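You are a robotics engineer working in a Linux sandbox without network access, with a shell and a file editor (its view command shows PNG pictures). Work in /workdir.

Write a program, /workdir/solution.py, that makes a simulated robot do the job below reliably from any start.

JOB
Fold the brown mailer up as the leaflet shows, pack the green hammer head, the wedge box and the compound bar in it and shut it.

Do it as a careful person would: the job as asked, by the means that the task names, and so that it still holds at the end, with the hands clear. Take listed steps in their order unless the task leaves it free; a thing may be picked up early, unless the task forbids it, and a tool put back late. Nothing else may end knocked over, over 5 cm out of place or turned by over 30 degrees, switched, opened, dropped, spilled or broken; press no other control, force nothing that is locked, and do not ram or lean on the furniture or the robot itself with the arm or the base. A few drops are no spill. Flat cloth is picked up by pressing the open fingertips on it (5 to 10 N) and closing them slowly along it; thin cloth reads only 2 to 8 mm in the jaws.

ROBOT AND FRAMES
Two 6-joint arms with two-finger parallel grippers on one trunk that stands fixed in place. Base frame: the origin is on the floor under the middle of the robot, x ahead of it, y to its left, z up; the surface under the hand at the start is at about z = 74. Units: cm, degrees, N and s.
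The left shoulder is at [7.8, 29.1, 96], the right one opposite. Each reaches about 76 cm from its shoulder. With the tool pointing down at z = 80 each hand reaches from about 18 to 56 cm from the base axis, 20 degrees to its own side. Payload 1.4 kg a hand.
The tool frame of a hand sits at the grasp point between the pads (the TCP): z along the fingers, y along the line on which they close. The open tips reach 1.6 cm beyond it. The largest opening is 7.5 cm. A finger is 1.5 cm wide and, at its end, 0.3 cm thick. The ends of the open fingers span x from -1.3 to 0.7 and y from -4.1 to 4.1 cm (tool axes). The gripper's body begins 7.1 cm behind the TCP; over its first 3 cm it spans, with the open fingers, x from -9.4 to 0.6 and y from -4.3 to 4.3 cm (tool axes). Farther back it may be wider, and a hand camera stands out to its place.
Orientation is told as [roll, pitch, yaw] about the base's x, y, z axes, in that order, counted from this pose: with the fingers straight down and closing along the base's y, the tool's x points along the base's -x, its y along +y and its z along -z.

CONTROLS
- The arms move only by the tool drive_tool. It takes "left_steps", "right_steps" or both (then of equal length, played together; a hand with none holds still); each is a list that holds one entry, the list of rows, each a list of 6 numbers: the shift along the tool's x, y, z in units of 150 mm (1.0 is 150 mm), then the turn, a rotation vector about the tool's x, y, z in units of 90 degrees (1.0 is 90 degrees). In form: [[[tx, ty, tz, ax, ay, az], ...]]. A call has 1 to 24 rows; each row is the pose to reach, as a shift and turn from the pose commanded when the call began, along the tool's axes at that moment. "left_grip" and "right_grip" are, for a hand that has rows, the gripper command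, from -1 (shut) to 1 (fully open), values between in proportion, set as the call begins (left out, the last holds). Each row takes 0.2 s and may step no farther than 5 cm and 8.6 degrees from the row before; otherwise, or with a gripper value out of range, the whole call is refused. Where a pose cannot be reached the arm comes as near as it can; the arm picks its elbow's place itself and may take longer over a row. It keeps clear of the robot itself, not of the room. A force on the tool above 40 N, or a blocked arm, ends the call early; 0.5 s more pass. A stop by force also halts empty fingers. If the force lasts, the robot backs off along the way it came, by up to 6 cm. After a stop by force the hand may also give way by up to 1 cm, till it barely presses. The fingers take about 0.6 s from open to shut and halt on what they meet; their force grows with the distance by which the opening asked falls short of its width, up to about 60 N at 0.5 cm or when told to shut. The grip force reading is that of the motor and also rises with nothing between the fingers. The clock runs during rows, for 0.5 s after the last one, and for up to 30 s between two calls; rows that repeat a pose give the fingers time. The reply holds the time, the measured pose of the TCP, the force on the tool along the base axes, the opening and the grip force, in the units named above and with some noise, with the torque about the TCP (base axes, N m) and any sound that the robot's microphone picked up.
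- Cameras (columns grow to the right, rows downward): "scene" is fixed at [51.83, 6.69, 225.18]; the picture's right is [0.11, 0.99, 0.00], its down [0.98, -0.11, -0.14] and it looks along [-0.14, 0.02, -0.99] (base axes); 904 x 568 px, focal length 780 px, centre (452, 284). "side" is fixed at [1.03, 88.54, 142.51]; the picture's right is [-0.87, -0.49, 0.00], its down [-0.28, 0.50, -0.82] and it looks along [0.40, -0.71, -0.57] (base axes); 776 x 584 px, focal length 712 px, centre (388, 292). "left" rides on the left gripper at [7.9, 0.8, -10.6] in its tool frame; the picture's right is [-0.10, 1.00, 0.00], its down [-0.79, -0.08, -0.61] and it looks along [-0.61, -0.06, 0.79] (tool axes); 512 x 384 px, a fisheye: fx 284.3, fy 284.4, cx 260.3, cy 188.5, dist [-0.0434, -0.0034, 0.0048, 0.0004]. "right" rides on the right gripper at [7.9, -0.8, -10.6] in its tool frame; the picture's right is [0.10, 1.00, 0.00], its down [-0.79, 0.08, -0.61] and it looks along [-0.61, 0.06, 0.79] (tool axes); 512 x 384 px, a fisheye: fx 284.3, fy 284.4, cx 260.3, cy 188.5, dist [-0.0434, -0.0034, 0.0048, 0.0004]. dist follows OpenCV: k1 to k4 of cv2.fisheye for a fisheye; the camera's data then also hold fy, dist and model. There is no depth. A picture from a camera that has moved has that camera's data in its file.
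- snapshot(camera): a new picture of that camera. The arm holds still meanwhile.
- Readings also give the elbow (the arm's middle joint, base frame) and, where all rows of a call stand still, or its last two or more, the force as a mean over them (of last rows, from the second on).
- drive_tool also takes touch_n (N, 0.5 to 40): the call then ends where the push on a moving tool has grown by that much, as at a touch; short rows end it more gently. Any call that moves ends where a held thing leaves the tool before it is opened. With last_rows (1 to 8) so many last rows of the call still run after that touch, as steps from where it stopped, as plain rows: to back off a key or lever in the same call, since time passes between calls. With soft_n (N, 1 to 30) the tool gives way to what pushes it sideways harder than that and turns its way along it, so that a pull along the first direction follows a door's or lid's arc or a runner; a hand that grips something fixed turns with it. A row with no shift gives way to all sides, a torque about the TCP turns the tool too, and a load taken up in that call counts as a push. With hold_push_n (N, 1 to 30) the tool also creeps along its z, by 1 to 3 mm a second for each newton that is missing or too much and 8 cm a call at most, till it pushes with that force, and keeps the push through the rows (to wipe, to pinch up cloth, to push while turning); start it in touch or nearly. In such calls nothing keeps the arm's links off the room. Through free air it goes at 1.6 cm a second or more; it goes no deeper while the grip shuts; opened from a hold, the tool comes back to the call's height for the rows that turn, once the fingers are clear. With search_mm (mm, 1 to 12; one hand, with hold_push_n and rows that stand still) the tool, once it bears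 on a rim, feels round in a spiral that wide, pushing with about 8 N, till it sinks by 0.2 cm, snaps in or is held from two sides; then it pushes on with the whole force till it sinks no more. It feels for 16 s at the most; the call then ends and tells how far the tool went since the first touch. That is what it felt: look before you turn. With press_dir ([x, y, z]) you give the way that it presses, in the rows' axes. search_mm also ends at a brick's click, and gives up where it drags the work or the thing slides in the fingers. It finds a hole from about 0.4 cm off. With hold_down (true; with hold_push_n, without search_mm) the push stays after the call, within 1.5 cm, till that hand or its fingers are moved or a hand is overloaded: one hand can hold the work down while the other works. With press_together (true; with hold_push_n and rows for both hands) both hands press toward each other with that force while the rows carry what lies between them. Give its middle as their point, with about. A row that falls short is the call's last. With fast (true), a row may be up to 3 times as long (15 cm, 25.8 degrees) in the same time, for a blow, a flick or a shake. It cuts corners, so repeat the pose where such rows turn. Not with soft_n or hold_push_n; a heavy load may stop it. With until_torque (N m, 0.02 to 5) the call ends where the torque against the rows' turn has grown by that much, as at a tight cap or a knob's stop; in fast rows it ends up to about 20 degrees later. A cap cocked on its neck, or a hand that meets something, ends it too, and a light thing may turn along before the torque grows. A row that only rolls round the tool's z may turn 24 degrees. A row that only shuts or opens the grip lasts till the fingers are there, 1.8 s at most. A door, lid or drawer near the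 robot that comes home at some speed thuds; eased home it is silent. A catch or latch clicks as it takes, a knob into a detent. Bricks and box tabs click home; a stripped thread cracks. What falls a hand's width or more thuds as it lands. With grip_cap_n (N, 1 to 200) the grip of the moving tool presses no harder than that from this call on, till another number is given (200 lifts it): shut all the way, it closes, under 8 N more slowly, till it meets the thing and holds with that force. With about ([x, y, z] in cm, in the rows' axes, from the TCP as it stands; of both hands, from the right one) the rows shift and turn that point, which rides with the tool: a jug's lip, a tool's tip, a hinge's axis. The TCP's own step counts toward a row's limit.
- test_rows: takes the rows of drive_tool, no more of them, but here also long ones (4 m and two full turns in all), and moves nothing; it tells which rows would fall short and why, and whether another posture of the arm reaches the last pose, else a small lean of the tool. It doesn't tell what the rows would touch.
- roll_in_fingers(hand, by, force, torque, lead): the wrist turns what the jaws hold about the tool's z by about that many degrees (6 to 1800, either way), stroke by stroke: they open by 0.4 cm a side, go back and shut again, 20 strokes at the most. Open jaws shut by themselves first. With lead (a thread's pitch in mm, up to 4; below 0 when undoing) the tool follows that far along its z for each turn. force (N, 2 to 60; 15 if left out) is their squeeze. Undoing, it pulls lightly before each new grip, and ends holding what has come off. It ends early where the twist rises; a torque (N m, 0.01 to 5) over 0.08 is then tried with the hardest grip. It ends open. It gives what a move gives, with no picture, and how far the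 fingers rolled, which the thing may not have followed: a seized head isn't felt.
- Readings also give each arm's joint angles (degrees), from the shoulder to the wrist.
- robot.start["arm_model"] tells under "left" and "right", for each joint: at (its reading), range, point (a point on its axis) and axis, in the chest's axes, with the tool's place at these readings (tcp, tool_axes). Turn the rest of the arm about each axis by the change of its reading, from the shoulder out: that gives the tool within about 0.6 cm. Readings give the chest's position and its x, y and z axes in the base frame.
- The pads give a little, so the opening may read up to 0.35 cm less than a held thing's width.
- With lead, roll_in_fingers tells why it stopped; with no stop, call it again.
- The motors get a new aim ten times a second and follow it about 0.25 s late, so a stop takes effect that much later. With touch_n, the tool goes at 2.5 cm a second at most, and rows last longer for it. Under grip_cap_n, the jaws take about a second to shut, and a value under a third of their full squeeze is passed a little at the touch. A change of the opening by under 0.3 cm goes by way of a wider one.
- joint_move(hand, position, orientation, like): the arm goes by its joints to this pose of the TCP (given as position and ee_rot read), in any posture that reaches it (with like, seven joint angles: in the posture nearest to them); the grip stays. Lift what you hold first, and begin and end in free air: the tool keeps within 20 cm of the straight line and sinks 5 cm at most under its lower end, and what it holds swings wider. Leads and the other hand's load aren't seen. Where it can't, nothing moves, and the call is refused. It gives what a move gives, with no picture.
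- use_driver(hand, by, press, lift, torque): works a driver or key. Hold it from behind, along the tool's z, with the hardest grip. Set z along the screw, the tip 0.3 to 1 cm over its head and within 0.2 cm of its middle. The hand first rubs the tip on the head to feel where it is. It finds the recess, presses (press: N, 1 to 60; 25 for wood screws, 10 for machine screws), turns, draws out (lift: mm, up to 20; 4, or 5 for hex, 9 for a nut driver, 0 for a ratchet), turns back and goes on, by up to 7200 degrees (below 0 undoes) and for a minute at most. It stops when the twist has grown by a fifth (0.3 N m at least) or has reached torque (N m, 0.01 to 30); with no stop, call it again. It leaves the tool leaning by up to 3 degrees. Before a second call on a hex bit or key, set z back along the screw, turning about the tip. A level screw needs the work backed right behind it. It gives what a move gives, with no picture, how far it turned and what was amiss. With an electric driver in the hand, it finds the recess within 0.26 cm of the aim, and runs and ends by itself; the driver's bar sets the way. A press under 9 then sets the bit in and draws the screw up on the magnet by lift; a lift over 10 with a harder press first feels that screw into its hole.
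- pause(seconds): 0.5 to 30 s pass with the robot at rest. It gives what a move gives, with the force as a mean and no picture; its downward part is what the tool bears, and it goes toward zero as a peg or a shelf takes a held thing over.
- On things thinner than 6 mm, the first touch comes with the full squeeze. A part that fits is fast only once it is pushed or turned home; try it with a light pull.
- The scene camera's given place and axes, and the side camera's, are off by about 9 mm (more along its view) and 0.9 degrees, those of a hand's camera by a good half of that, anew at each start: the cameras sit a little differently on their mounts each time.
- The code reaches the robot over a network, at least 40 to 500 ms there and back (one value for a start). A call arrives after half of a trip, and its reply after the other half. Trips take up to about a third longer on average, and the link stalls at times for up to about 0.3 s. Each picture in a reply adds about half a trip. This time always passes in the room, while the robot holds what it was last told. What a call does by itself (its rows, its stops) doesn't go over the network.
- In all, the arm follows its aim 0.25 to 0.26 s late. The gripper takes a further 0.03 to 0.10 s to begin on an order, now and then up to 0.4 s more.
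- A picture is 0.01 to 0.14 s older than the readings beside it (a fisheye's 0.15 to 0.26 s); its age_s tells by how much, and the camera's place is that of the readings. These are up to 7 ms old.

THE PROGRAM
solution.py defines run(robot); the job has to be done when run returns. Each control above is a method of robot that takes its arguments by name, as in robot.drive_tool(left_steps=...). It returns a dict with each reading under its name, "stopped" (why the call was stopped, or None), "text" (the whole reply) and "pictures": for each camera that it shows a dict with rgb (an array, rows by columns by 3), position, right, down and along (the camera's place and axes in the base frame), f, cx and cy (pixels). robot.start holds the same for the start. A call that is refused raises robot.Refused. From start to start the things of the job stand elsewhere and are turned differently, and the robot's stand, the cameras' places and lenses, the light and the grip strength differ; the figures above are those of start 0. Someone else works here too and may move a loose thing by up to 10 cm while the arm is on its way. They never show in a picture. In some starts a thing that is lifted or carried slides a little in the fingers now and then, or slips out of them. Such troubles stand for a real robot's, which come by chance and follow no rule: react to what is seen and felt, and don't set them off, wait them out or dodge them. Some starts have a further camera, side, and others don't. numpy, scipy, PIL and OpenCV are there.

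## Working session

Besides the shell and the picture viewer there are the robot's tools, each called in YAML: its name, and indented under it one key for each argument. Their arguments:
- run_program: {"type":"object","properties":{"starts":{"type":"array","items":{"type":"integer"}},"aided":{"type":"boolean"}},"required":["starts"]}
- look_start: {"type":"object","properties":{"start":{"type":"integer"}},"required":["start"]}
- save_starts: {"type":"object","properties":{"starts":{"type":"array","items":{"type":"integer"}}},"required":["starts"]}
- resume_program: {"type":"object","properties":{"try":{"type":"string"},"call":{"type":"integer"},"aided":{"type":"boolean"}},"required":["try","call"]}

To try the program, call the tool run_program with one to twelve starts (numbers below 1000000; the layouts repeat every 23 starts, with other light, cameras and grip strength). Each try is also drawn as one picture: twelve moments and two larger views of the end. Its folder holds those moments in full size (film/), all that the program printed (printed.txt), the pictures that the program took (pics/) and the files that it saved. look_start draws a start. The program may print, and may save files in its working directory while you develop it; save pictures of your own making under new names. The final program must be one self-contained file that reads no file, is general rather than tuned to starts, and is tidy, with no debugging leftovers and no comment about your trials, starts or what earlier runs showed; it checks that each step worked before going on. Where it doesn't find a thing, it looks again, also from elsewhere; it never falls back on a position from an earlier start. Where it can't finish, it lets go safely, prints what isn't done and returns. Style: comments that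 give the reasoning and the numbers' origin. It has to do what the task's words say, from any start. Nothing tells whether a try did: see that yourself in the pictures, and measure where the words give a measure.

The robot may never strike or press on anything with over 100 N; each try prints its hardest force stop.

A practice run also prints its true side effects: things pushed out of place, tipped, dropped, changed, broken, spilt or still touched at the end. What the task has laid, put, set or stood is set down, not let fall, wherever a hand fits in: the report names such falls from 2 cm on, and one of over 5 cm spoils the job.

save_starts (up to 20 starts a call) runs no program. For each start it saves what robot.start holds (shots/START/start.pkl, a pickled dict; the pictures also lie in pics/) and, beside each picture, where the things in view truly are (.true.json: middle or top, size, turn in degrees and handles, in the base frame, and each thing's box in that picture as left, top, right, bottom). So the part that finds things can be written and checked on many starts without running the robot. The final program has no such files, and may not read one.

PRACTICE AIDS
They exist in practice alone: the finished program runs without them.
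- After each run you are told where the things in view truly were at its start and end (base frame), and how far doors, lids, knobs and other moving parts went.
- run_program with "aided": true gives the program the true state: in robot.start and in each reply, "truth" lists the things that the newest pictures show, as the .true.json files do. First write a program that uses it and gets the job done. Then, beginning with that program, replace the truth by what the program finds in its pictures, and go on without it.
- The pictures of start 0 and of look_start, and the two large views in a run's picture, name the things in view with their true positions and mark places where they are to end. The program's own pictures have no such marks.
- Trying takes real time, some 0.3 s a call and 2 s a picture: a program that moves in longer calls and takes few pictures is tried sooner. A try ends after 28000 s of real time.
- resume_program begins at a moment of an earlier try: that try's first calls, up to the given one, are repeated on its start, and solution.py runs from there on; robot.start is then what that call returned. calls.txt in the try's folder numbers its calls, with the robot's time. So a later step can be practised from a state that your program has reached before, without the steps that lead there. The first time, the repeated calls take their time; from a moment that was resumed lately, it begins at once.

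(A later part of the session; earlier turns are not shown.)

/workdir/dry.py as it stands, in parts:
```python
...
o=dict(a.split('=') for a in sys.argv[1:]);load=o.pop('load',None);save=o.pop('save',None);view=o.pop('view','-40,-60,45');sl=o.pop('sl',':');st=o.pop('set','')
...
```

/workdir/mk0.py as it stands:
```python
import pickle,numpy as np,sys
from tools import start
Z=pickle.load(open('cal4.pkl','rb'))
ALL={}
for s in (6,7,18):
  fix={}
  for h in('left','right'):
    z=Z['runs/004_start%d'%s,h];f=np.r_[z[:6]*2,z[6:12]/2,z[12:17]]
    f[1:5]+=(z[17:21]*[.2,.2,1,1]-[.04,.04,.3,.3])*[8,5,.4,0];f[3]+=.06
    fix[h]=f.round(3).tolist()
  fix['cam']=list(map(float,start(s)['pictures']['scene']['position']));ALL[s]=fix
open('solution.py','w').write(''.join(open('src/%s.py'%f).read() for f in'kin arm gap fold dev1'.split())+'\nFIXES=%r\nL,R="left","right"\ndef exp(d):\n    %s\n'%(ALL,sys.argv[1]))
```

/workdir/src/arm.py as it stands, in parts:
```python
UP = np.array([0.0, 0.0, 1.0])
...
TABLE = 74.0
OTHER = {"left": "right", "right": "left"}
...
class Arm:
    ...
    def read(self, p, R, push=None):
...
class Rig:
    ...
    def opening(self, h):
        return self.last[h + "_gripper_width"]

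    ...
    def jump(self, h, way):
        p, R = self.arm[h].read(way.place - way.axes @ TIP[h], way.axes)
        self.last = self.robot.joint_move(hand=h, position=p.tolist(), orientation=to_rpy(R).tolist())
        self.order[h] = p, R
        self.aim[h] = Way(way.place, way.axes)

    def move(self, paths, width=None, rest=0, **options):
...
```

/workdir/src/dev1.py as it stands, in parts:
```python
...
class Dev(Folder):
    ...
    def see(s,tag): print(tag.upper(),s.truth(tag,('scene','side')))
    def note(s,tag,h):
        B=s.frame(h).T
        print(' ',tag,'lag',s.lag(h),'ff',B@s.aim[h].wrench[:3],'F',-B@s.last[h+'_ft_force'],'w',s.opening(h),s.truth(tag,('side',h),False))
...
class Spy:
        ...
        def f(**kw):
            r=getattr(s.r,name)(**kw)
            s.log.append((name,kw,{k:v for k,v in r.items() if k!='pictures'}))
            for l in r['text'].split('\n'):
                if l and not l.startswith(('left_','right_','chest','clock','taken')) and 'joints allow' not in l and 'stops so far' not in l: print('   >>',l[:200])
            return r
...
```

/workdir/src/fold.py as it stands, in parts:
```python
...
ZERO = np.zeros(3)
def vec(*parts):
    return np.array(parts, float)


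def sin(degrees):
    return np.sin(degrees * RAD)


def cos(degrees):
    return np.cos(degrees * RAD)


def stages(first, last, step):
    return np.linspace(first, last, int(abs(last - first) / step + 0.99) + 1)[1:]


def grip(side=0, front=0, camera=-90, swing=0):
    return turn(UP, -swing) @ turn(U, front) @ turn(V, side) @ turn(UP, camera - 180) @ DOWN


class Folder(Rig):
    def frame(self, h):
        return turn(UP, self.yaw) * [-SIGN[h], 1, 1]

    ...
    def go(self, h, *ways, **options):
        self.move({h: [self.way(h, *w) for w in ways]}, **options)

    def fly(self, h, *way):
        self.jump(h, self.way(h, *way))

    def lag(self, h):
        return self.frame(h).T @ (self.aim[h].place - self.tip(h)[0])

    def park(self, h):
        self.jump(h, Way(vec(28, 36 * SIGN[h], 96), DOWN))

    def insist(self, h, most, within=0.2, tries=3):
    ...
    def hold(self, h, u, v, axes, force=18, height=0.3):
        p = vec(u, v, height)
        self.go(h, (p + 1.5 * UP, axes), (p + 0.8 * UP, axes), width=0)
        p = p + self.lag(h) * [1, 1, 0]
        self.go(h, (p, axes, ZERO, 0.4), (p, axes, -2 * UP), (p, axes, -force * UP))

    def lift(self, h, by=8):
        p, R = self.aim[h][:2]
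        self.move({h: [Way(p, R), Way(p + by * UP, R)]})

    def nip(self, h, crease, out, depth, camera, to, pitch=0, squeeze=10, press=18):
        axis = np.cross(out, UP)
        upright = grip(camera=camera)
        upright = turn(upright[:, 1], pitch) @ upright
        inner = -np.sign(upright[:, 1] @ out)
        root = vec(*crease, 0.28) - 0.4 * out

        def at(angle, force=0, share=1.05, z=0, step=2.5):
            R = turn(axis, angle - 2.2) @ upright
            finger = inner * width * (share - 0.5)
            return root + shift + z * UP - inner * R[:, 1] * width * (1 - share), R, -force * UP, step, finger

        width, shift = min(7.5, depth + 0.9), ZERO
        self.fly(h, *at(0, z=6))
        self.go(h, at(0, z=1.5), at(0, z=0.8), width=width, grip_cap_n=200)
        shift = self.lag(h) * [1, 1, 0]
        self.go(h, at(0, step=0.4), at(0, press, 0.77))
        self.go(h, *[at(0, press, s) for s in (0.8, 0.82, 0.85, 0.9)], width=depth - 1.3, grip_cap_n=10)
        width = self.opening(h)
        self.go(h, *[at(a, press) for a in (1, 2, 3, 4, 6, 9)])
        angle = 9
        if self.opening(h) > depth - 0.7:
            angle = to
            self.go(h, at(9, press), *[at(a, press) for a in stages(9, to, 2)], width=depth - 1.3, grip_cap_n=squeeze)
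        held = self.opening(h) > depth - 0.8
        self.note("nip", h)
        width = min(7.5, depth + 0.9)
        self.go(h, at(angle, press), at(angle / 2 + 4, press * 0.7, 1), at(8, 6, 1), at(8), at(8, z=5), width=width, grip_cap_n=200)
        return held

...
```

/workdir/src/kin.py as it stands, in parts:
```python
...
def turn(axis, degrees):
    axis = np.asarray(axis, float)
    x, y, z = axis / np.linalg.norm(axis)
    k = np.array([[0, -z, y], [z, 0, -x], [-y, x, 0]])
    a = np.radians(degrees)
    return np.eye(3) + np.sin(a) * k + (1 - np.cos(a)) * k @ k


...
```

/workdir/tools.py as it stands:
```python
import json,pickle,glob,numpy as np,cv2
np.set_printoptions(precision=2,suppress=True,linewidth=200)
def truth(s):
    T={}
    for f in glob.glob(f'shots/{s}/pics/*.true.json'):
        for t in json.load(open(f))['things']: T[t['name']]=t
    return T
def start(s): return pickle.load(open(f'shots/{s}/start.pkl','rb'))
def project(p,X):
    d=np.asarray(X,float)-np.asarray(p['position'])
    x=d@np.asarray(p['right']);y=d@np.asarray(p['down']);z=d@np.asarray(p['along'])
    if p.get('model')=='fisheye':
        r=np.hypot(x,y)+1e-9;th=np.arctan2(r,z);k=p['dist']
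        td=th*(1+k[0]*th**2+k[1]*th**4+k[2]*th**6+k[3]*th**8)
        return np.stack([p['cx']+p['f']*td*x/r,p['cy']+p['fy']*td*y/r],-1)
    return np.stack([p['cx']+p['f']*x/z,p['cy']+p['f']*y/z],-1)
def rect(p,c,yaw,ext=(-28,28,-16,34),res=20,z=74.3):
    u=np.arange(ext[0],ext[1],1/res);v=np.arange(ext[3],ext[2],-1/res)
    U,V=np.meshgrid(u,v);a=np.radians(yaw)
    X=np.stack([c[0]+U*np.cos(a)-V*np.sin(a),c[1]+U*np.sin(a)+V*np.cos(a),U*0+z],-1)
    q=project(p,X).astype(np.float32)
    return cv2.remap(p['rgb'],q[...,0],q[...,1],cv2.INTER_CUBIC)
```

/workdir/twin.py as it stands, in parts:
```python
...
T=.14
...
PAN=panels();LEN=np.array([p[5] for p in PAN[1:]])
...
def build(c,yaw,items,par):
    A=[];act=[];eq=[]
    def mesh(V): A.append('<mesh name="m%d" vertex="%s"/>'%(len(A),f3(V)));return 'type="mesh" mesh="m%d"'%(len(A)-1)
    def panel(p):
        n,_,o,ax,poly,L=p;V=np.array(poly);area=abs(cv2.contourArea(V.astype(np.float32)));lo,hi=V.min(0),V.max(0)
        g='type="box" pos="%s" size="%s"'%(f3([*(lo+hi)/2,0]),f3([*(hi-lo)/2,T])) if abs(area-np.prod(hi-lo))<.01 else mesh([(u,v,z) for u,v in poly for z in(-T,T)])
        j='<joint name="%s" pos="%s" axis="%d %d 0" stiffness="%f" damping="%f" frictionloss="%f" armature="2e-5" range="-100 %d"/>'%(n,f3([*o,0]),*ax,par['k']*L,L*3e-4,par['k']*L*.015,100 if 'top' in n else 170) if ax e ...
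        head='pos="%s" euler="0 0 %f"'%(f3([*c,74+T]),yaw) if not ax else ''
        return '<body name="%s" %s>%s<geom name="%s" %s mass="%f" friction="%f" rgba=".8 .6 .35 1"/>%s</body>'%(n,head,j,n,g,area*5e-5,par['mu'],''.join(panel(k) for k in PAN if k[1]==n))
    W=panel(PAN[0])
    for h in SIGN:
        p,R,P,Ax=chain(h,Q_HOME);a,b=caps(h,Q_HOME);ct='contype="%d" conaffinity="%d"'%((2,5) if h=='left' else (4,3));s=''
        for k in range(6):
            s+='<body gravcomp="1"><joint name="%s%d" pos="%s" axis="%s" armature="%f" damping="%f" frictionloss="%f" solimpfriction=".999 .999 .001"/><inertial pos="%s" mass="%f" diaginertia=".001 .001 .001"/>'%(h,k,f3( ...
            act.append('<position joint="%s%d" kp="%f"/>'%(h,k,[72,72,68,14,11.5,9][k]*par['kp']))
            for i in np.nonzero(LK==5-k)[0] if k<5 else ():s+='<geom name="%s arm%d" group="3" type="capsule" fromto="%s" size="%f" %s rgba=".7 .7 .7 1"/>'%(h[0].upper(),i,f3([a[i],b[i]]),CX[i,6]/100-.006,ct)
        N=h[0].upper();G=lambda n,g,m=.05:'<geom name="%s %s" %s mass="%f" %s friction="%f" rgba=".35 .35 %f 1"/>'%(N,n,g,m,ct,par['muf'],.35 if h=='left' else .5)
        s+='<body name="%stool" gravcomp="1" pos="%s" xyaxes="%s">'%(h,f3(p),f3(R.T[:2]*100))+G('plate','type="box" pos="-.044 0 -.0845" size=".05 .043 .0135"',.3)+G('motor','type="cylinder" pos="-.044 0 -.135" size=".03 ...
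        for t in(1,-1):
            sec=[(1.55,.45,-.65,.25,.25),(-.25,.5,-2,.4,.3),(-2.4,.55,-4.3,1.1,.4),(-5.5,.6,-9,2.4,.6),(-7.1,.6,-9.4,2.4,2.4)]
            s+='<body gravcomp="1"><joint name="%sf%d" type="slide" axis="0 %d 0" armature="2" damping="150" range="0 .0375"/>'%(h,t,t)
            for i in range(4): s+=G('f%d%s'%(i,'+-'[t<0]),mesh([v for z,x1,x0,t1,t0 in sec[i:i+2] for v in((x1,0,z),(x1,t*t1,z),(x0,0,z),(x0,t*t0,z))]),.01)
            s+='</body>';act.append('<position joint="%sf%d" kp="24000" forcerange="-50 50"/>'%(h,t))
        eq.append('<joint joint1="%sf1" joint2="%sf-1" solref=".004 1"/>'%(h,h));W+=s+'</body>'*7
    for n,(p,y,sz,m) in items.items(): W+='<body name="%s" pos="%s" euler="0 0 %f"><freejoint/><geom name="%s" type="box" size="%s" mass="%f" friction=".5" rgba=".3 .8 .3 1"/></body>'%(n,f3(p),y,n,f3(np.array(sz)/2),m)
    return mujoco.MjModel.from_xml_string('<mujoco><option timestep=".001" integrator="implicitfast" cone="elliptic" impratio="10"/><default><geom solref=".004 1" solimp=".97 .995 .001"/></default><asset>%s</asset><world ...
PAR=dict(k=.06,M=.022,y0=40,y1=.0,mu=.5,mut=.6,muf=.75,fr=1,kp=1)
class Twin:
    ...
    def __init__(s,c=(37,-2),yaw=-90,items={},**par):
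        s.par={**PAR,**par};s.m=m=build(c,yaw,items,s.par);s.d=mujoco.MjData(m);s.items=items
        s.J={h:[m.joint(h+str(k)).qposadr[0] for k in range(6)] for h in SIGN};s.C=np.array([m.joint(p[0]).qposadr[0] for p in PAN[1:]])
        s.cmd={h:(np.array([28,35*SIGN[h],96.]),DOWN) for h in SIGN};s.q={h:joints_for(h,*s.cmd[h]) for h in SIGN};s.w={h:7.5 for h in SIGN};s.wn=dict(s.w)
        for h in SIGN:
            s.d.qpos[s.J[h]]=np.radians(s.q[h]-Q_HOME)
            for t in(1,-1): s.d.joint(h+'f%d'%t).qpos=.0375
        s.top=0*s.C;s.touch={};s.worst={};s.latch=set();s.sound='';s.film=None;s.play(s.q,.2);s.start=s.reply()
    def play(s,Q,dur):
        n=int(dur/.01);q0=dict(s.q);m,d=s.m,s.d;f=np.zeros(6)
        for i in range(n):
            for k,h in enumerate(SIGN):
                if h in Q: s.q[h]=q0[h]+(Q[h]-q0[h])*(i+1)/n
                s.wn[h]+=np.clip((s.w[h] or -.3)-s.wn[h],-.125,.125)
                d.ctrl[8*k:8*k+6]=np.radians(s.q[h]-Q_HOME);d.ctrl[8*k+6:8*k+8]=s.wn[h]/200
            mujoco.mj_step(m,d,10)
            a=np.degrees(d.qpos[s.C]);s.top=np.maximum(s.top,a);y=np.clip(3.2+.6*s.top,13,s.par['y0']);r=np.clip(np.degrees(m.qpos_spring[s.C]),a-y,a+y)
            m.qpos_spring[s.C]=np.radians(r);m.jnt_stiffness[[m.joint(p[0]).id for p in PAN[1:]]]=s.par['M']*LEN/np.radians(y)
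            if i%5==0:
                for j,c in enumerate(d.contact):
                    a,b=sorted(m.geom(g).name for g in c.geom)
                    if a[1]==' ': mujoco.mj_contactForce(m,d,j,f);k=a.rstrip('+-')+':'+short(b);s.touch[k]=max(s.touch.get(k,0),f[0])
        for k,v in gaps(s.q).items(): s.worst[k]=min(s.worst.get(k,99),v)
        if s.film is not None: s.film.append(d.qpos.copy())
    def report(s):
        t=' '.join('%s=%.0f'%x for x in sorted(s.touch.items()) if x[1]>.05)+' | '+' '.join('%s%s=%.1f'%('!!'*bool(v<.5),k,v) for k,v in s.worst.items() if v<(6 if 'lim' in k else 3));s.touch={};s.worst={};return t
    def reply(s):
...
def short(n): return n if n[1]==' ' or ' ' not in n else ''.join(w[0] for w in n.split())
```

resume_program:
  try: "023_start18"
  call: 59
  aided: true

```text
start 18: the program ran to its end; ended at 205 s after 61 calls; force stops 0; side effects: post box front is still touched; picture: runs/025_start18/film.png
truly, at the start (base frame, cm): brown mailer middle [37.3, -3.6, 74.1], turned -98.0 degrees; green hammer head middle [37.7, 41.1, 75.1], turned 177.0 degrees; brown mailer inside top [37.7, -3.7, 74.3], turned -98.0 degrees; wedge box middle [49.4, -35.2, 74.9], turned -61.0 degrees; compound bar middle [31.2, -35.1, 74.9], turned -4.0 degrees; brown mailer left front ear middle [29.7, 10.3, 74.1], turned to -0.0 degrees (shut 90.0, open 0.0); brown mailer left outer wall middle [39.1, 10.0, 74.1], turned to 0.0 degrees (shut 90.0, open 0.0); brown mailer left wall top middle [39.6, 13.6, 74.1], turned to 0.0 degrees (shut 90.0, open 0.0); brown mailer front wall middle [27.9, -2.3, 74.1], turned to 0.0 degrees (shut 90.0, open 0.0); brown mailer left inner wall middle [40.1, 17.2, 74.1], turned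 to 0.0 degrees (shut 90.0, open 0.0); brown mailer left back ear middle [48.3, 7.8, 74.1], turned to 0.0 degrees (shut 90.0, open 0.0); brown mailer back wall middle [46.7, -4.9, 74.1], turned to -0.0 degrees (shut 90.0, open 0.0); brown mailer right front ear middle [26.3, -15.0, 74.1], turned to -0.0 degrees (shut 90.0, open 0.0); brown mailer right outer wall middle [35.4, -17.2, 74.1], turned to 0.0 degrees (shut 90.0, open 0.0); brown mailer left lid wing middle [57.6, 5.4, 74.1], turned to 0.0 degrees (shut 90.0, open 0.0); brown mailer lid middle [56.0, -6.2, 74.1], turned to -0.0 degrees (shut 90.0, open 0.0)
truly, at the end (base frame, cm): brown mailer middle [40.1, -3.3, 74.2], turned -97.0 degrees; green hammer head middle [37.7, 41.1, 75.1], turned 177.0 degrees; brown mailer inside top [40.5, -3.4, 74.3], turned -97.0 degrees; wedge box middle [49.4, -35.2, 74.9], turned -61.0 degrees; compound bar middle [31.2, -35.1, 74.9], turned -4.0 degrees; brown mailer front wall middle [33.4, -2.5, 77.4], turned to 79.5 degrees (shut 90.0, open 0.0); brown mailer right front ear middle [31.9, -15.2, 77.3], turned to 0.0 degrees (shut 90.0, open 0.0); brown mailer right outer wall middle [38.5, -16.9, 74.2], turned to 0.1 degrees (shut 90.0, open 0.0); brown mailer right wall top middle [38.1, -20.6, 74.2], turned to 0.0 degrees (shut 90.0, open 0.0); brown mailer back wall middle [49.6, -4.4, 74.2], turned to 0.1 degrees (shut 90.0, open 0.0); brown mailer left front ear middle [34.9, 10.1, 77.4], turned to -0.0 degrees (shut 90.0, open 0.0); brown mailer right inner wall middle [37.7, -24.2, 74.2], turned to 0.0 degrees (shut 90.0, open 0.0); brown mailer right back ear middle [47.9, -17.1, 74.2], turned to 0.6 degrees (shut 90.0, open 0.0); brown mailer left outer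 wall middle [41.7, 10.3, 74.2], turned to 0.0 degrees (shut 90.0, open 0.0); brown mailer left wall top middle [42.2, 13.9, 74.2], turned to 0.0 degrees (shut 90.0, open 0.0); brown mailer left back ear middle [50.9, 8.2, 74.2], turned to 0.2 degrees (shut 90.0, open 0.0)
truly, parts that move: brown mailer left front ear turns from 90 (shut) to 0 (open) degrees: -0 at the start, -0 to -0 on the way, -0 at the end; brown mailer left outer wall turns from 90 (shut) to 0 (open) degrees: 0 at the start, 0 to 0.2 on the way, 0 at the end; brown mailer left wall top turns from 90 (shut) to 0 (open) degrees: 0 at the start, 0 to 0 on the way, 0 at the end; brown mailer front wall turns from 90 (shut) to 0 (open) degrees: 0 at the start, 0 to 131.2 on the way, 79.5 at the end; brown mailer left inner wall turns from 90 (shut) to 0 (open) degrees: 0 at the start, 0 to 0 on the way, 0 at the end; brown mailer left back ear turns from 90 (shut) to 0 (open) degrees: 0 at the start, 0 to 0.2 on the way, 0.2 at the end; brown mailer back wall turns from 90 (shut) to 0 (open) degrees: -0 at the start, -0 to 0.1 on the way, 0.1 at the end; brown mailer right front ear turns from 90 (shut) to 0 (open) degrees: -0 at the start, -0 to -0 on the way, 0 at the end
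MOVED t83 (39 -3.2 -97 0) fw=73
  over lag [ 0.1 -0.3 -0.3] ff [ 0.  0. -4.] F [-2.6  3.8 -5.1] w 0.18 t89 (39.1 -3.2 -97 0) fw=130
[-0.05, -0.14, 0.09]
REST t94 (39 -3.3 -97 0) fw=75
  over lag [ 0.1 -0.2 -0.2] ff [ 0.  0. -4.] F [-3.2  3.9 -4.9] w 0.17 t100 (39.1 -3.1 -97 0) fw=131
[0.15, -0.17, -0.11]
REST t105 (39.2 -3.2 -97 0) fw=76
  over lag [-0.1 -0.1 -0.1] ff [ 0.  0. -4.] F [-2.2  4.8 -1.5] w 0.19 t112 (39.1 -3.2 -97 0) fw=131
[0.07, -0.16, -0.1]
REST t116 (39.4 -3.3 -97 0) fw=76
  over lag [-0.  -0.2 -0.2] ff [ 0.  0. -4.] F [-0.9  0.6 -3. ] w 0.19 t154 (39.3 -3.2 -97 0) fw=131
[0.05, -0.08, 0.03]
REST t158 (39.6 -3.3 -97 0) fw=77
  over lag [-0.1 -0.2 -0.1] ff [ 0.  0. -4.] F [ 0.5 -0.2 -3.1] w 0.22 t196 (39.6 -3.3 -97 0) fw=131
[0.0, -0.13, 0.07]
REST t201 (39.9 -3.2 -97 0) fw=77
FAIL ValueError('LIMIT right [35.7 -7.9 76.8] [ 22.  82.  44.  96.  44. -64.]') [('move', 190), ('read', 130)]
FAIL t204 (40.1 -3.3 -97 0) fw=80
```

```bash
cd /workdir && cat > e4.py <<'E'
d.park(L)
    H=grip(35,0,0);d.fly(L,(4,5,9),H);d.hold(L,4,5,H)
    def at(a,f=0): return (3,-6.15-4.4*cos(a)-.4*sin(a),.14+4.4*sin(a)-.3*cos(a)),grip(25,np.interp(a,[70,120],[28,14]),0),f*vec(0,sin(a+10),cos(a+10)),1.2
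    d.fly(R,(3,-12,10),at(60)[1]);d.go(R,at(50),width=0)
    for to in(148,160,175):
        d.go(R,*[at(a,np.interp(a,[75,130],[0,7])) for a in stages(70,to,12)]);d.insist(R,15,tries=2)
        d.shown={};d.note('over',R)
        d.go(R,*[at(a,np.interp(a,[to-50,to],[0,6])) for a in stages(to,50,15)]);d.see('rest')
E
python3 mk0.py "$(cat e4.py)"
```

```text
(no output)
```

resume_program:
  try: "023_start18"
  call: 59
  aided: true

```text
start 18: the program ran to its end; ended at 113 s after 33 calls; force stops 0; side effects: post box is still touched; picture: runs/026_start18/film.png
truly, at the start (base frame, cm): brown mailer middle [37.3, -3.6, 74.1], turned -98.0 degrees; green hammer head middle [37.7, 41.1, 75.1], turned 177.0 degrees; brown mailer inside top [37.7, -3.7, 74.3], turned -98.0 degrees; wedge box middle [49.4, -35.2, 74.9], turned -61.0 degrees; compound bar middle [31.2, -35.1, 74.9], turned -4.0 degrees; brown mailer left front ear middle [29.7, 10.3, 74.1], turned to -0.0 degrees (shut 90.0, open 0.0); brown mailer left outer wall middle [39.1, 10.0, 74.1], turned to 0.0 degrees (shut 90.0, open 0.0); brown mailer left wall top middle [39.6, 13.6, 74.1], turned to 0.0 degrees (shut 90.0, open 0.0); brown mailer front wall middle [27.9, -2.3, 74.1], turned to 0.0 degrees (shut 90.0, open 0.0); brown mailer left inner wall middle [40.1, 17.2, 74.1], turned to 0.0 degrees (shut 90.0, open 0.0); brown mailer left back ear middle [48.3, 7.8, 74.1], turned to 0.0 degrees (shut 90.0, open 0.0); brown mailer back wall middle [46.7, -4.9, 74.1], turned to -0.0 degrees (shut 90.0, open 0.0); brown mailer right front ear middle [26.3, -15.0, 74.1], turned to -0.0 degrees (shut 90.0, open 0.0); brown mailer right outer wall middle [35.4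, -17.2, 74.1], turned to 0.0 degrees (shut 90.0, open 0.0); brown mailer left lid wing middle [57.6, 5.4, 74.1], turned to 0.0 degrees (shut 90.0, open 0.0); brown mailer lid middle [56.0, -6.2, 74.1], turned to -0.0 degrees (shut 90.0, open 0.0)
truly, at the end (base frame, cm): brown mailer middle [42.6, 0.1, 74.1], turned -97.0 degrees; green hammer head middle [37.7, 41.1, 75.1], turned 177.0 degrees; brown mailer inside top [43.0, 0.1, 74.3], turned -97.0 degrees; wedge box middle [49.4, -35.2, 74.9], turned -61.0 degrees; compound bar middle [31.2, -35.1, 74.9], turned -4.0 degrees; brown mailer front wall middle [36.8, 0.9, 77.5], turned to 94.2 degrees (shut 90.0, open 0.0); brown mailer back wall middle [52.1, -1.0, 74.1], turned to 0.0 degrees (shut 90.0, open 0.0); brown mailer right front ear middle [33.5, -10.9, 77.5], turned to -40.8 degrees (shut 90.0, open 0.0); brown mailer left back ear middle [53.5, 11.7, 74.2], turned to 0.1 degrees (shut 90.0, open 0.0); brown mailer left outer wall middle [44.3, 13.7, 74.2], turned to 0.0 degrees (shut 90.0, open 0.0); brown mailer left wall top middle [44.7, 17.4, 74.2], turned to 0.0 degrees (shut 90.0, open 0.0); brown mailer left front ear middle [36.4, 13.1, 77.5], turned to -40.8 degrees (shut 90.0, open 0.0); brown mailer right outer wall middle [41.0, -13.5, 74.2], turned to 0.0 degrees (shut 90.0, open 0.0); brown mailer lid middle [61.3, -2.1, 74.2], turned to -0.0 degrees (shut 90.0, open 0.0); brown mailer left lid wing middle [62.8, 9.5, 74.2], turned to 0.1 degrees (shut 90.0, open 0.0); brown mailer left inner wall middle [45.2, 21.0, 74.2], turned to 0.0 degrees (shut 90.0, open 0.0)
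truly, parts that move: brown mailer left front ear turns from 90 (shut) to 0 (open) degrees: -0 at the start, -77.4 to -0 on the way, -40.8 at the end; brown mailer left outer wall turns from 90 (shut) to 0 (open) degrees: 0 at the start, 0 to 0.1 on the way, 0 at the end; brown mailer left wall top turns from 90 (shut) to 0 (open) degrees: 0 at the start, 0 to 0 on the way, 0 at the end; brown mailer front wall turns from 90 (shut) to 0 (open) degrees: 0 at the start, 0 to 161.1 on the way, 94.2 at the end; brown mailer left inner wall turns from 90 (shut) to 0 (open) degrees: 0 at the start, 0 to 0 on the way, 0 at the end; brown mailer left back ear turns from 90 (shut) to 0 (open) degrees: 0 at the start, 0 to 0.1 on the way, 0.1 at the end; brown mailer back wall turns from 90 (shut) to 0 (open) degrees: -0 at the start, -0 to -0 on the way, 0 at the end; brown mailer right front ear turns from 90 (shut) to 0 (open) degrees: -0 at the start, -77.4 to -0 on the way, -40.8 at the end
  over lag [-0.3  0.3  0. ] ff [ -3.    6.3 -12.9] F [ -3.8   7.7 -13.8] w 0.0 t90 (42.6 0.1 -97 0) fw=144 lfe=-19 rfe=-19
REST t93 (42.6 0.1 -97 0) fw=82 lfe=-6 rfe=-6
  over lag [-0.5  0.6 -0.3] ff [ -4.    5.5 -13.4] F [ -5.8   7.5 -17.3] w 0.0 t99 (42.6 0.1 -97 0) fw=152 lfe=-48 rfe=-48
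REST t102 (42.6 0.1 -97 0) fw=88 lfe=-24 rfe=-24
  over lag [-0.3  0.4 -0.9] ff [ -4.2   4.7 -13.6] F [ -5.    7.  -21.7] w 0.0 t109 (42.6 0.1 -97 0) fw=161 lfe=-77 rfe=-77
REST t112 (42.6 0.1 -97 0) fw=94 lfe=-41 rfe=-41
```

```bash
cd /workdir && python3 - <<'E'
s=open('twin.py').read()
a=s.index("            a=np.degrees(d.qpos[s.C]);s.top");b=s.index("            if i%5==0:")
s=s[:a]+'''            a=np.degrees(d.qpos[s.C]);r=np.degrees(m.qpos_spring[s.C]);r=np.maximum(r,np.where(a>0,np.interp(a,PK,RS),a-9));r=np.minimum(r,np.where(a<-9,-np.interp(-a,PK,RS),a+9))
            y=np.where(a>r,np.maximum(np.interp(r,RS[1:],PK[1:])-r,11),np.maximum(np.interp(-r,RS[1:],PK[1:])+r,11))
            m.qpos_spring[s.C]=np.radians(r);m.jnt_stiffness[s.JI]=s.par['M']*LEN*np.interp(r,[20,75],[1,.8])/np.radians(y)
            for k,n in enumerate(('right','left')):
                p=d.body('floor').xmat.reshape(3,3).T@(d.site(n+' tab').xpos-d.site(n+' slot').xpos)
                if abs(p[0])<.002 and abs(p[2])<.003 and not d.eq_active[2+k]: d.eq_active[2+k]=1;print('CLICK',n)
'''+s[b:]
s=s.replace("PAR=dict(k=.06,M=.022,","PK,RS=[0,9,15,25,33,56,72,78,110,132,144,152,161,180],[-9,0,2.2,6,10,21,33,39,58,75,82,88,94,106]\nPAR=dict(k=.06,M=.02,")
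s=s.replace("s.top=0*s.C;","s.top=0*s.C;s.JI=[m.joint(p[0]).id for p in PAN[1:]];")
s=s.replace("100 if 'top' in n else 170","175")
s=s.replace("        head='pos=","""        if 'inner' in n: j+='<site name="%s tab" pos="%f 0 0"/>'%(n.split()[0],.243*np.sign(o[0]))
        if not ax: j+='<site name="right slot" pos=".0964 0 .001"/><site name="left slot" pos="-.0964 0 .001"/>'
        head='pos=""")
s=s.replace("    for n,(p,y,sz,m) in items.items()","""    eq+=['<connect site1="%s tab" site2="%s slot" active="false" solref=".02 1"/>'%(n,n) for n in('right','left')]
    for n,(p,y,sz,m) in items.items()""")
s=s.replace("mut=.6","mut=.7")
open('twin.py','w').write(s)

s=open('src/fold.py').read()
s=s[:s.index("    def nip(")]+'''    def nip(self, h, crease, out, depth, camera, to=33, pitch=0, squeeze=10, strokes=1, press=18):
        axis = np.cross(out, UP)
        upright = grip(camera=camera)
        upright = turn(upright[:, 1], pitch) @ upright
        inner = -np.sign(upright[:, 1] @ out)
        root = vec(*crease, 0.28) - 0.4 * out

        def at(angle, force=0, share=1.05, z=0, step=2.5):
            R = turn(axis, angle - 2.2) @ upright
            finger = inner * width * (share - 0.5)
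            return root + shift + z * UP - inner * R[:, 1] * width * (1 - share), R, -force * UP, step, finger

        width, shift = min(7.5, depth + 0.9), ZERO
        self.fly(h, *at(0, z=6))
        for _ in range(strokes):
            self.go(h, at(0, z=1.5), at(0, z=0.8), width=width, grip_cap_n=200)
            shift = self.lag(h) * [1, 1, 0]
            self.go(h, at(0, step=0.4), at(0, press, 0.77))
            self.go(h, *[at(0, press, s) for s in (0.8, 0.82, 0.85, 0.9)], width=depth - 1.3, grip_cap_n=10)
            width = self.opening(h)
            self.go(h, *[at(a, press) for a in (1, 2, 3, 5, 8, 12)])
            angle = 12
            if self.opening(h) > depth - 0.8:
                angle = to
                self.go(h, *[at(a, press) for a in stages(12, to, 3)], width=depth - 1.3, grip_cap_n=squeeze)
            self.note("nip", h)
            width = min(7.5, depth + 0.9)
            self.go(h, at(angle, press), at(angle / 2 + 4, press * 0.7, 1), at(8, 6, 1), at(8), at(4, z=1.5), width=width, grip_cap_n=200)
        self.lift(h, 4)

    def pinch(self, angle, u=5, force=0, moment=0, r=2.5, h="right"):
        way = self.way(h, (u, -6.15 - r * cos(angle), 0.14 + r * sin(angle)), grip(28, 90 - angle, 0), -force * UP)
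        return way._replace(wrench=way.wrench + np.r_[ZERO, self.frame("right") @ (-moment * U)])

    def take_front(self, h, angle, u=5, force=12):
        self.jump(h, self.pinch(82, u + 2, r=12, h=h))
        self.move({h: [self.pinch(angle, u + 1, r=8.5, h=h)]}, width=5, rest=1)
        self.move({h: [self.pinch(angle, u, h=h)]})
        self.go(h, width=0, rest=1)
        self.move({h: [self.pinch(90, u, force, 8, h=h)]})

    def leave_front(self, h, u=5):
        self.move({h: [self.pinch(85, u, h=h)]})
        self.move({h: [self.pinch(85, u, h=h)] * 2 + [self.pinch(85, u + 2, r=12, h=h)]}, width=4.5)

    def front_wall(self):
        h, u = "right", 3.5
        R = grip(25, 22, 0)

        def at(angle, force):
            v = np.interp(angle, [14, 30, 45, 60, 75, 90, 105], [-12.35, -11.6, -10.4, -9.0, -7.7, -6.55, -5.4])
            z = np.interp(angle, [14, 30, 45, 60, 75, 90, 105], [0.1, 1.5, 2.6, 3.5, 4.1, 4.4, 4.3])
            return (u, v, z), R, force * vec(0, sin(np.interp(angle, [14, 25, 50, 105], [90, 58, 65, 110])), cos(np.interp(angle, [14, 25, 50, 105], [90, 58, 65, 110]))), 1

        self.nip(h, (4, -6.15), -V, 6.7, 0, squeeze=15, strokes=2)
        self.see("front nip")
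        self.go(h, ((u, -14, 5), R), width=0)
        holder = grip(35, 0, 0)
        self.fly("left", (4, 2, 6), holder)
        self.hold("left", 4, 2, holder, 20)
        self.go(h, ((u, -14, 1.2), R), ((u, -14, 0.2), R, ZERO, 0.4), ((u, -13.7, 0.1), R, -1.5 * UP), ((u, -12.4, 0.1), R, vec(0, 3, -1.5), 0.6))
        self.note("down", h)
        brace = self.aim["left"]._replace(wrench=self.aim["left"].wrench + np.r_[self.frame(h) @ (-4 * V), ZERO])
        self.move({h: [self.way(h, *at(a, f)) for a, f in ((15, 6), (20, 8), (25, 8.5), (32, 8.5), (40, 8.5), (50, 8))], "left": [brace]})
        self.note("hooked", h)
        self.go(h, *[at(a, 7.5) for a in stages(50, 100, 10)])
        self.note("up", h)
        self.go(h, at(85, 4), at(65, 1), at(50, 0))
        self.lift("left", 9)
        self.park("left")
        self.go(h, ((u, -13, 5), R), ((u + 2, -12, 10), R))
        self.see("front up")
        self.take_front(h, 68, force=2)
        self.move({h: [self.pinch(a, 5, 4, 30) for a in stages(90, 131, 7)]})
        self.note("over", h)
        self.move({h: [self.pinch(110, 5, 3, 15)]})
        self.leave_front(h)
        self.see("front wall")

    def back_wall(self, to=151):
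        def at(angle, force=4, u=7):
            R = grip(np.interp(angle, [95, 130], [60, 35]), swing=np.interp(angle, [10, 50, 95, 130], [15, 5, -8, -5]))
            along, normal = vec(0, cos(angle), sin(angle)), vec(0, -sin(angle), cos(angle))
            behind = np.interp(angle, [0, 20, 90], [0, 1.2, 0.6])
            r = np.interp(angle, [10, 30, 100, 130], [13.5, 11.5, 11.5, 9.5])
            return vec(u, 6.15, 0.14) + r * along - behind * normal, R, force * normal - force * U * max(0, cos(angle)) * 0.8, 1.5

        R = at(0)[1]
        self.fly("right", (18, 20, 8), R)
        steep = grip(15, 5, 0)
        self.fly("left", (1, 0, 10), steep)
        self.go("left", width=0, rest=1)
        self.hold("left", 1, 0, steep)
        self.go("right", ((16.7, 20, 1.5), R), ((16.5, 20, 0.2), R, ZERO, 0.5), width=0)
        self.go("right", ((13.5, 20, 0.2), R, ZERO, 1), at(5, 1, 11), at(14, 2.5, 8.5), at(24), at(36))
        self.note("hooked", "right")
        self.go("right", *[at(a) for a in stages(36, 95, 10)])
        self.note("up", "right")
        self.go("right", at(80, 2), at(65, 0.5), at(52, 0))
        self.see("down")
        flat = grip(34, 5, -150)
        self.lift("left", 9)
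        self.fly("left", (16, -0.5, 10), flat)
        self.hold("left", 15, -0.5, flat)
        self.go("right", at(65, 1), at(80, 2), at(95, 3.2, 4), *[at(a, np.interp(a, [132, 150], [3.2, 6]), 2) for a in stages(95, to, 10)])
        self.note("over", "right")
        self.insist("right", 9)
        self.note("over", "right")
        self.go("right", at(130, 2, 2), at(110, 0.5, 4), at(80, 0), at(80, 0, 18))
        self.lift("left", 9)
        self.see("back wall")

    def ear(self, h, end, to=147):
        def at(angle, force=2.5):
            along, normal = vec(cos(angle), -end * sin(angle), 0), vec(-sin(angle), -end * cos(angle), 0)
            swing = np.interp(angle, [0, 60, 140], [-10, 0, 30] if end > 0 else [25, 10, -5])
            return vec(10, 6.15 * end, 3.6) + 3.8 * along - 0.55 * normal, grip(55, swing=swing), force * normal, 1.5

        first = at(-55 if end > 0 else -45, 0)
        self.fly(h, first[0] + (8, 0, 5), first[1])
        self.go(h, (first[0] + (5, 0, 1), first[1]), first, *[at(a, np.interp(a, [-20, 20], [0, 2.5])) for a in stages(-40, to, 15)], width=0)
        self.note("ear", h)
        self.insist(h, 6)
        self.note("ear", h)
        out = at(95, 0)
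        self.go(h, at(125, 1), out, (out[0] + (5, 0, 1), out[1]), (out[0] + (11, 0, 5), out[1]))
        self.see("ear")

    def side_wall(self, h):
        v = -1.0

        def rise(angle, force=2.5, width=0):
            along, normal = vec(cos(angle), 0, sin(angle)), vec(-sin(angle), 0, cos(angle))
            R = grip(np.interp(angle, [25, 90], [60, 40])) @ turn(V, np.interp(angle, [0, 50], [10, 27]))
            return vec(10.32, v, 0.14) + 11.2 * along - 0.45 * min(1, angle / 20) * normal, R, force * normal, 1.5, width / 2

        def roll(angle, width, force=6):
            along, normal = vec(-sin(angle), 0, cos(angle)), vec(-cos(angle), 0, -sin(angle))
            fold = vec(10.32 - 0.68 * sin(min(angle, 90)), v, 6.84 + 0.68 * cos(min(angle, 90)))
            R = grip(np.interp(angle, [0, 60, 90, 135, 180], [40, 28, 22, 10, 0])) @ turn(V, 27)
            push = np.interp(angle, [0, 90, 135, 180], [0, 80, 95, 90])
            return fold + 3.7 * along - np.interp(angle, [0, 90], [0.45, 0.2]) * normal, R, force * vec(-cos(push), 0, -sin(push)), 1, width / 2

        R = rise(0)[1]
        self.fly(h, (26, v, 7), R)
        self.go(h, ((26, v, 1.5), R), ((25.7, v, 0.2), R, ZERO, 0.5), width=0)
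        self.go(h, ((22, v, 0.2), R, ZERO, 1), *[rise(a) for a in stages(0, 45, 9)])
        self.note("hooked", h)
        self.go(h, rise(60, width=5.5), *[rise(a, width=5.5) for a in stages(60, 90, 10)], width=5.5)
        self.note("up", h)
        self.go(h, *[roll(a, 5.5) for a in stages(0, 95, 12)])
        self.note("level", h)
        self.go(h, *[roll(a, 4.6, 7) for a in stages(95, 130, 9)], width=4.6)
        self.note("down", h)
        self.go(h, roll(150, 2.9, 5), roll(180, 1, 3), width=0, grip_cap_n=25, rest=2)
        self.note("shut", h)
        self.go(h, width=3, grip_cap_n=200, rest=1)
        self.lift(h, 7)
        self.see("side wall")

    def side(self, h):
        self.take_front(OTHER[h], 78)
        self.see("held")
        self.ear(h, 1)
        self.ear(h, -1)
        self.side_wall(h)
        self.park(h)
        self.leave_front(OTHER[h])
        self.park(OTHER[h])
'''
open('src/fold.py','w').write(s)
E
python3 mk0.py "d.park(L);d.park(R)
    if d.twin: d.nip=lambda *a,**k:d.fly(R,(7,-9,9),grip(0,0,0))
    d.front_wall();d.back_wall()" && python3 dry.py c=39,-3 yaw=-98 set=fw:14,rlw:12,riw:11,liw:11 save=s1
```

```text
Traceback (most recent call last):
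  File "/workdir/dry.py", line 6, in <module>
    t=pickle.load(open('v/%s.pkl'%load,'rb')) if load else Twin(**{k:eval(v) for k,v in o.items()})
                                                           ~~~~^^^^^^^^^^^^^^^^^^^^^^^^^^^^^^^^^^^^
  File "/workdir/twin.py", line 87, in __init__
    s.top=0*s.C;s.JI=[m.joint(p[0]).id for p in PAN[1:]];s.touch={};s.worst={};s.latch=set();s.sound='';s.film=None;s.play(s.q,.2);s.start=s.reply()
                                                                                                                    ~~~~~~^^^^^^^^
  File "/workdir/twin.py", line 92, in play
    if h in Q: s.q[h]=q0[h]+(Q[h]-q0[h])*(i+1)/n
                            ~~~~~~~~~~~~~~~~~~^~
TypeError: ufunc 'divide' not supported for the input types, and the inputs could not be safely coerced to any supported types according to the casting rule ''safe''
```

```bash
cd /workdir && sed -i "s/for k,n in enumerate(('right','left')):/for k,nm in enumerate(('right','left')):/; s/d.site(n+' tab').xpos-d.site(n+' slot')/d.site(nm+' tab').xpos-d.site(nm+' slot')/; s/print('CLICK',n)/print('CLICK',nm)/" twin.py && python3 dry.py c=39,-3 yaw=-98 set=fw:14,rlw:12,riw:11,liw:11 save=s1
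```

```text
FRONT NIP t5 (39 -3 -98 0) fw=14 liw=11 riw=11 rlw=12
         | 
  down lag [-0.   0.1 -0.2] ff [-0.   3.  -1.5] F [-2.3  6.  -5.5] w -0.09 t14 (39 -3 -98 0) 
        L f0:floor=5 R f0:fw=3 R f0:table=14 | !!bodyr=-1.2
  hooked lag [0.  1.4 0.2] ff [-0.   7.3  3.4] F [-2.3 15.2 -1.7] w -0.1 t16 (39 -3 -98 0) fw=38
        L f0:floor=11 R f0:fw=12 R f0:table=6 R f1:fw=9 | bodyr=1.6
  up lag [ 0.3  2.  -0.2] ff [ 0.   7.2 -2.1] F [ -4.6  18.6 -12.9] w -0.09 t17 (39.1 -3 -98 0) fw=76
        L f0:floor=10 R f0:fw=4 R f1:fw=24 | 
FRONT UP t24 (39.4 -3.1 -97 0) fw=46
        L f0:floor=11 R f0:fw=9 R f1:fw=8 | bodyr=1.3
  over lag [-0.6  0.5  1.2] ff [ 0.  0. -4.] F [-0.6  3.2 -0.1] w -0.09 t32 (39.4 -3.1 -97 0) fw=34
        R f0:fw=3 | 
FRONT WALL t36 (39.4 -3.1 -97 0) 
         | 
  hooked lag [-1.9 -2.4 -0.8] ff [-2.6 -2.4  3.2] F [-7.1 -8.2  2.2] w -0.09 t48 (39.9 -2.5 -93 0) bw=24 l=7 rlw=46
        L f0:floor=19 R f0:rlw=6 R f1:rlw=6 | 
  up lag [-0.8 -2.4  0.1] ff [ 0.  -4.  -0.3] F [ -1.3 -13.2   0.5] w -0.09 t51 (39.8 -2.5 -92 0) bw=89 l=-1 rlw=17 tf=-2
        L arm10:tf=1 L f0:floor=17 R f0:lid=7 R f0:rlw=10 R f1:rlw=2 R f2:rlw=2 | arm=1.5
DOWN t53 (39.8 -2.5 -92 0) bw=62 l=2 rlw=23 tf=-0
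        L arm10:tf=1 L f0:floor=17 R f0:lid=7 R f0:rlw=3 R f2:rlw=1 R f3:rlw=1 | arm=1.9
  over lag [ 0.4  0.7 -0.2] ff [ 0.  -2.9 -5.2] F [ 1.6 -4.3 -5.4] w -0.09 t64 (37.5 -1.8 -99 0) bw=142 lbe=-2 rbe=-2 rlw=17
        L f0:floor=17 L f0:low=18 R f0:lid=6 R f1:lid=3 R f1:rlw=2 R f2:lid=2 R f2:rlw=1 R f3:rlw=1 | 
  over lag [-0.1 -0.   0.1] ff [ 2.7 -0.1 -6. ] F [ 2.7 -1.5 -6. ] w -0.09 t66 (37.5 -1.8 -99 0) 
        L f0:low=18 R f0:lid=6 | 
BACK WALL t73 (37.5 -1.8 -99 0) bw=79 l=-0 lbe=-0 rbe=-0
        L f0:low=18 R f0:lid=5 | 
real 11 s
```

```bash
cd /workdir && python3 - <<'E'
s=open('src/fold.py').read()
a=s.index("    def front_wall");b=s.index("    def back_wall")
s=s[:a]+'''    def front_wall(self):
        h, u = "right", 4
        R = grip(28, 22, 0)

        def at(angle, force, push, width=6):
            edge = vec(u, -6.15 - 6.7 * cos(angle), 6.7 * sin(angle))
            return edge + 1.7 * vec(0, sin(22), -cos(22)), R, force * vec(0, cos(push), sin(push)), 1, width / 2

        self.nip(h, (4, -6.15), -V, 6.7, 0, squeeze=15, strokes=2)
        self.see("front nip")
        self.go(h, ((u, -14, 5), R, ZERO, 2.5, 3), width=6)
        holder = grip(35, 0, 0)
        self.fly("left", (4, 1.5, 6), holder)
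        self.hold("left", 4, 1.5, holder, 20)
        self.go(h, ((u, -14, 1.2), R, ZERO, 2, 3), ((u, -14, 0.2), R, ZERO, 0.4, 3), ((u, -13.7, 0.1), R, -1.5 * UP, 1, 3), ((u, -12.1, 0.1), R, vec(0, 3, -1.5), 0.6, 3))
        self.note("down", h)
        brace = self.aim["left"]._replace(wrench=self.aim["left"].wrench + np.r_[self.frame(h) @ (-4 * V), ZERO])
        self.move({h: [self.way(h, *at(*x)) for x in ((15, 6, 5), (20, 8, 22), (25, 8, 35), (32, 8, 35), (40, 8, 33), (50, 7.5, 28), (64, 7, 18))], "left": [brace]})
        self.note("hooked", h)
        self.move({h: [self.pinch(68, u, 3, 15, r=4), self.pinch(68, u, 4, 25)]}, width=1.6)
        self.note("deep", h)
        self.move({h: [self.pinch(68, u, 3, 30)] * 2 + [self.pinch(85, u, 3, 30)]}, width=0)
        self.lift("left", 9)
        self.park("left")
        self.move({h: [self.pinch(a, u, 4, 30) for a in stages(85, 131, 7)]})
        self.note("over", h)
        self.move({h: [self.pinch(110, u, 3, 15)]})
        self.leave_front(h, u)
        self.see("front wall")

    def carry(self, h, centre, yaw):
        self.take_front(h, 76, force=0)
        self.centre, self.yaw = vec(*centre, TABLE), yaw
        self.move({h: [self.pinch(85, h=h)]})
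        self.leave_front(h)
        self.see("carried")

'''+s[b:]
s=s.replace("np.interp(angle, [95, 130], [60, 35])","np.interp(angle, [90, 120], [60, 35])")
s=s.replace("at(95, 3.2, 4), *[at(a, np.interp(a, [132, 150], [3.2, 6]), 2)","at(95, 3.2, 1), *[at(a, np.interp(a, [132, 150], [3.2, 6]), -1)").replace("at(130, 2, 2), at(110, 0.5, 4)","at(130, 2, -1), at(110, 0.5, 1)").replace("at(65, 1), at(80, 2), at(95, 3.2","at(65, 1), at(80, 2, 4), at(95, 3.2")
open('src/fold.py','w').write(s)
E
python3 mk0.py "d.park(L);d.park(R)
    if d.twin: d.nip=lambda *a,**k:d.fly(R,(7,-9,9),grip(0,0,0))
    d.front_wall();d.carry(R,(38,-3),-100);d.back_wall()" && python3 dry.py c=40,-3 yaw=-95 set=fw:14,rlw:12,riw:11,liw:11 save=s1 && python3 mk0.py "d.park(L);d.park(R);d.side(R)" && python3 dry.py load=s1 set=bw:87 save=s2 view=-40,-60,45
```

```text
FRONT NIP t5 (40 -3 -95 0) fw=14 liw=11 riw=11 rlw=12
         | 
  down lag [-0.   0.1 -0.2] ff [-0.   3.  -1.5] F [-2.3  5.7 -6. ] w 6.01 t14 (40 -3 -95 0) 
        L f0:floor=5 R f0:fw=4 R f0:table=16 | bodyr=2.7
  hooked lag [ 0.1 -0.1 -0.3] ff [-0.   6.7  2.2] F [-1.4  8.6 -0.2] w 6.03 t16 (40 -3 -95 0) fw=66
        L f0:floor=11 R f0:fw=5 R f0:table=6 R f1:fw=3 | 
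  deep lag [-0.1  2.7 -0.2] ff [ 0.  0. -4.] F [ -6.7  14.  -25.4] w 1.76 t17 (40 -3 -95 0) fw=42
        L f0:floor=5 R f0:fw=23 R f1:fw=22 | 
  over lag [ 0.2 -0.8 -1. ] ff [ 0.  0. -4.] F [-1.8  1.9 -8. ] w 0.26 t24 (40 -2.9 -95 0) fw=130
        L f0:floor=5 R f0:fw=37 R f1:fw=31 | arm=1.7 hand=1.1
FRONT WALL t29 (40.4 -2.9 -95 0) fw=73
        R f0:fw=13 R f1:fw=13 | 
CARRIED t38 (38.5 -2.9 -99 0) 
        R f0:fw=11 R f1:fw=8 R f2:fw=9 | 
  hooked lag [-1.8 -2.4 -0.7] ff [-2.6 -2.4  3.2] F [-7.  -7.9  2.4] w -0.09 t50 (39 -2.3 -94 0) bw=24 l=6 rlw=46
        L f0:floor=20 R f0:rlw=6 R f1:rlw=6 | 
  up lag [-0.9 -2.6  0.2] ff [ 0.  -4.  -0.3] F [ -2.1 -11.7   0.4] w -0.09 t52 (39 -2.2 -94 0) bw=88 l=0 rlw=17
        L arm10:tf=1 L f0:floor=17 R f0:lid=4 R f0:rlw=9 R f1:rlw=2 R f2:rlw=2 | arm=1.5
DOWN t55 (39 -2.2 -94 0) bw=61 l=2 rlw=23
        L arm10:tf=1 L f0:floor=17 R f0:lid=4 R f0:rlw=8 R f2:rlw=2 R f3:rlw=2 | arm=2.0
  over lag [-1.4 -5.5 -9.8] ff [-0.  -2.9 -5.2] F [-32.9  -1.8 -34.1] w -0.09 t66 (37.1 -1 -100 12) bw=96 fw=75 l=-2 lbe=-3 low=3 lwt=8 rlw=17
        L f0:floor=17 L f0:low=23 R f0:lid=9 R f2:lid=5 R f2:rlw=2 R f3:lid=5 R f3:rlw=1 R plate:lid=25 | 
  over lag [ 0.6 -3.5 -4.4] ff [-5.1 -0.6 -7.4] F [-15.   -1.2 -17.9] w -0.08 t68 (37.3 -1.2 -99 3) bw=116 fw=73 l=-16 lwt=1
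        L f0:low=24 R f0:lid=15 R f2:lid=2 R f3:lid=2 R plate:lid=25 R plate:tf=37 R stalk:lid=12 R stalk:tf=45 | 
BACK WALL t74 (37.2 -1.2 -99 0) bw=61 l=-4 lbe=-0 low=0
        L f0:low=21 R f0:lid=9 R f2:lid=0 R f2:rlw=1 R plate:tf=1 R stalk:lid=12 R stalk:tf=16 | 
real 13 s
HELD t84 (37.3 -1.2 -99 0) bw=86 fw=90 l=-4 liw=11 riw=11 rlw=17
        L f0:fw=5 L f1:fw=6 L f2:fw=5 | 
  ear lag [-0.7 -3.4 -2. ] ff [-1.4  2.1  0. ] F [-7.4 -3.  -5.2] w -0.09 t90 (37.1 -1.2 -100 0) bw=102 rlw=29
        L arm10:tf=0 L f0:fw=10 L f1:fw=8 L f2:fw=10 R f0:rbe=6 R f1:bw=7 R f1:rbe=7 R f2:rbe=8 R plate:rlw=2 | 
  ear lag [-0.5 -2.9 -1.8] ff [-4.5 -1.2 -3.7] F [-9.7 -4.9 -8.5] w -0.09 t92 (37.1 -1.1 -100 0) bw=107 l=-12 tf=-2
        L arm10:tf=0 L f0:fw=10 L f1:fw=8 L f2:fw=10 R f1:bw=7 R f1:rbe=4 R plate:rlw=2 | 
EAR t94 (36.9 -1.3 -101 0) bw=86 l=-4 rlw=17 tf=-0
        L arm10:tf=0 L f0:fw=13 L f1:fw=9 L f2:fw=10 R f0:bw=5 R f0:rbe=8 R f1:bw=7 R f1:rbe=8 R plate:rlw=2 | 
FAIL ValueError('LIMIT right [ 23.4 -19.   81.5] [-11.   7. 177. -35.  42.  39.]') [('side', 472), ('ear', 428), ('go', 275), ('move', 190), ('read', 130)]
FAIL t96 (36.9 -1.3 -101 0) 
        L f0:fw=11 L f1:fw=9 L f2:fw=10 | !!bodyr=-1.2 limr=1.4
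real 5 s
```

```bash
cd /workdir && python3 - <<'E'
s=open('twin.py').read()
s=s.replace("                for j,c in enumerate(d.contact):","                s.cur={}\n                for j,c in enumerate(d.contact):")
s=s.replace("if a[1]==' ': mujoco.mj_contactForce(m,d,j,f);k=a.rstrip('+-')+':'+short(b);s.touch[k]=max(s.touch.get(k,0),f[0])","if a[1]==' ' or 'table' not in(a,b): mujoco.mj_contactForce(m,d,j,f);k=short(a).rstrip('+-')+':'+short(b);s.cur[k]=s.cur.get(k,0)+f[0];s.touch[k]=max(s.touch.get(k,0),s.cur[k])")
s=s.replace("t=' '.join('%s=%.0f'%x for x in sorted(s.touch.items()) if x[1]>.05)","t=' '.join('%s=%.0f/%.0f'%(*x,s.cur.get(x[0],0)) for x in sorted(s.touch.items()) if x[1]>.5)")
open('twin.py','w').write(s)
E
python3 mk0.py "d.park(L);d.park(R);d.see=lambda t:1/0;d.back_wall()" && python3 dry.py c=38,-3 yaw=-100 set=fw:75,rlw:12,riw:11,liw:11 view=30,-60,25/60,-5,20 2>&1 | head -5
```

```text
  hooked lag [-1.7 -2.4 -0.7] ff [-2.6 -2.4  3.2] F [-6.9 -7.8  2.4] w -0.09 t16 (38.6 -2.4 -95 0) bw=24 fw=75 l=6 liw=11 riw=11 rlw=46
        L f0:floor=26/19 R f0:rlw=10/6 R f1:rlw=5/2 | 
  up lag [-0.9 -2.6  0.2] ff [-0.  -4.  -0.3] F [ -2.  -11.7   0.5] w -0.09 t18 (38.5 -2.3 -95 0) bw=88 l=-0 rlw=17
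        L arm10:tf=3/3 L f0:floor=19/19 R f0:lid=4/1 R f0:rlw=9/8 R f1:rlw=2/0 R f2:rlw=2/0 | arm=1.6
FAIL ZeroDivisionError('division by zero') [('back_wall', 407), ('<lambda>', 527)]
```

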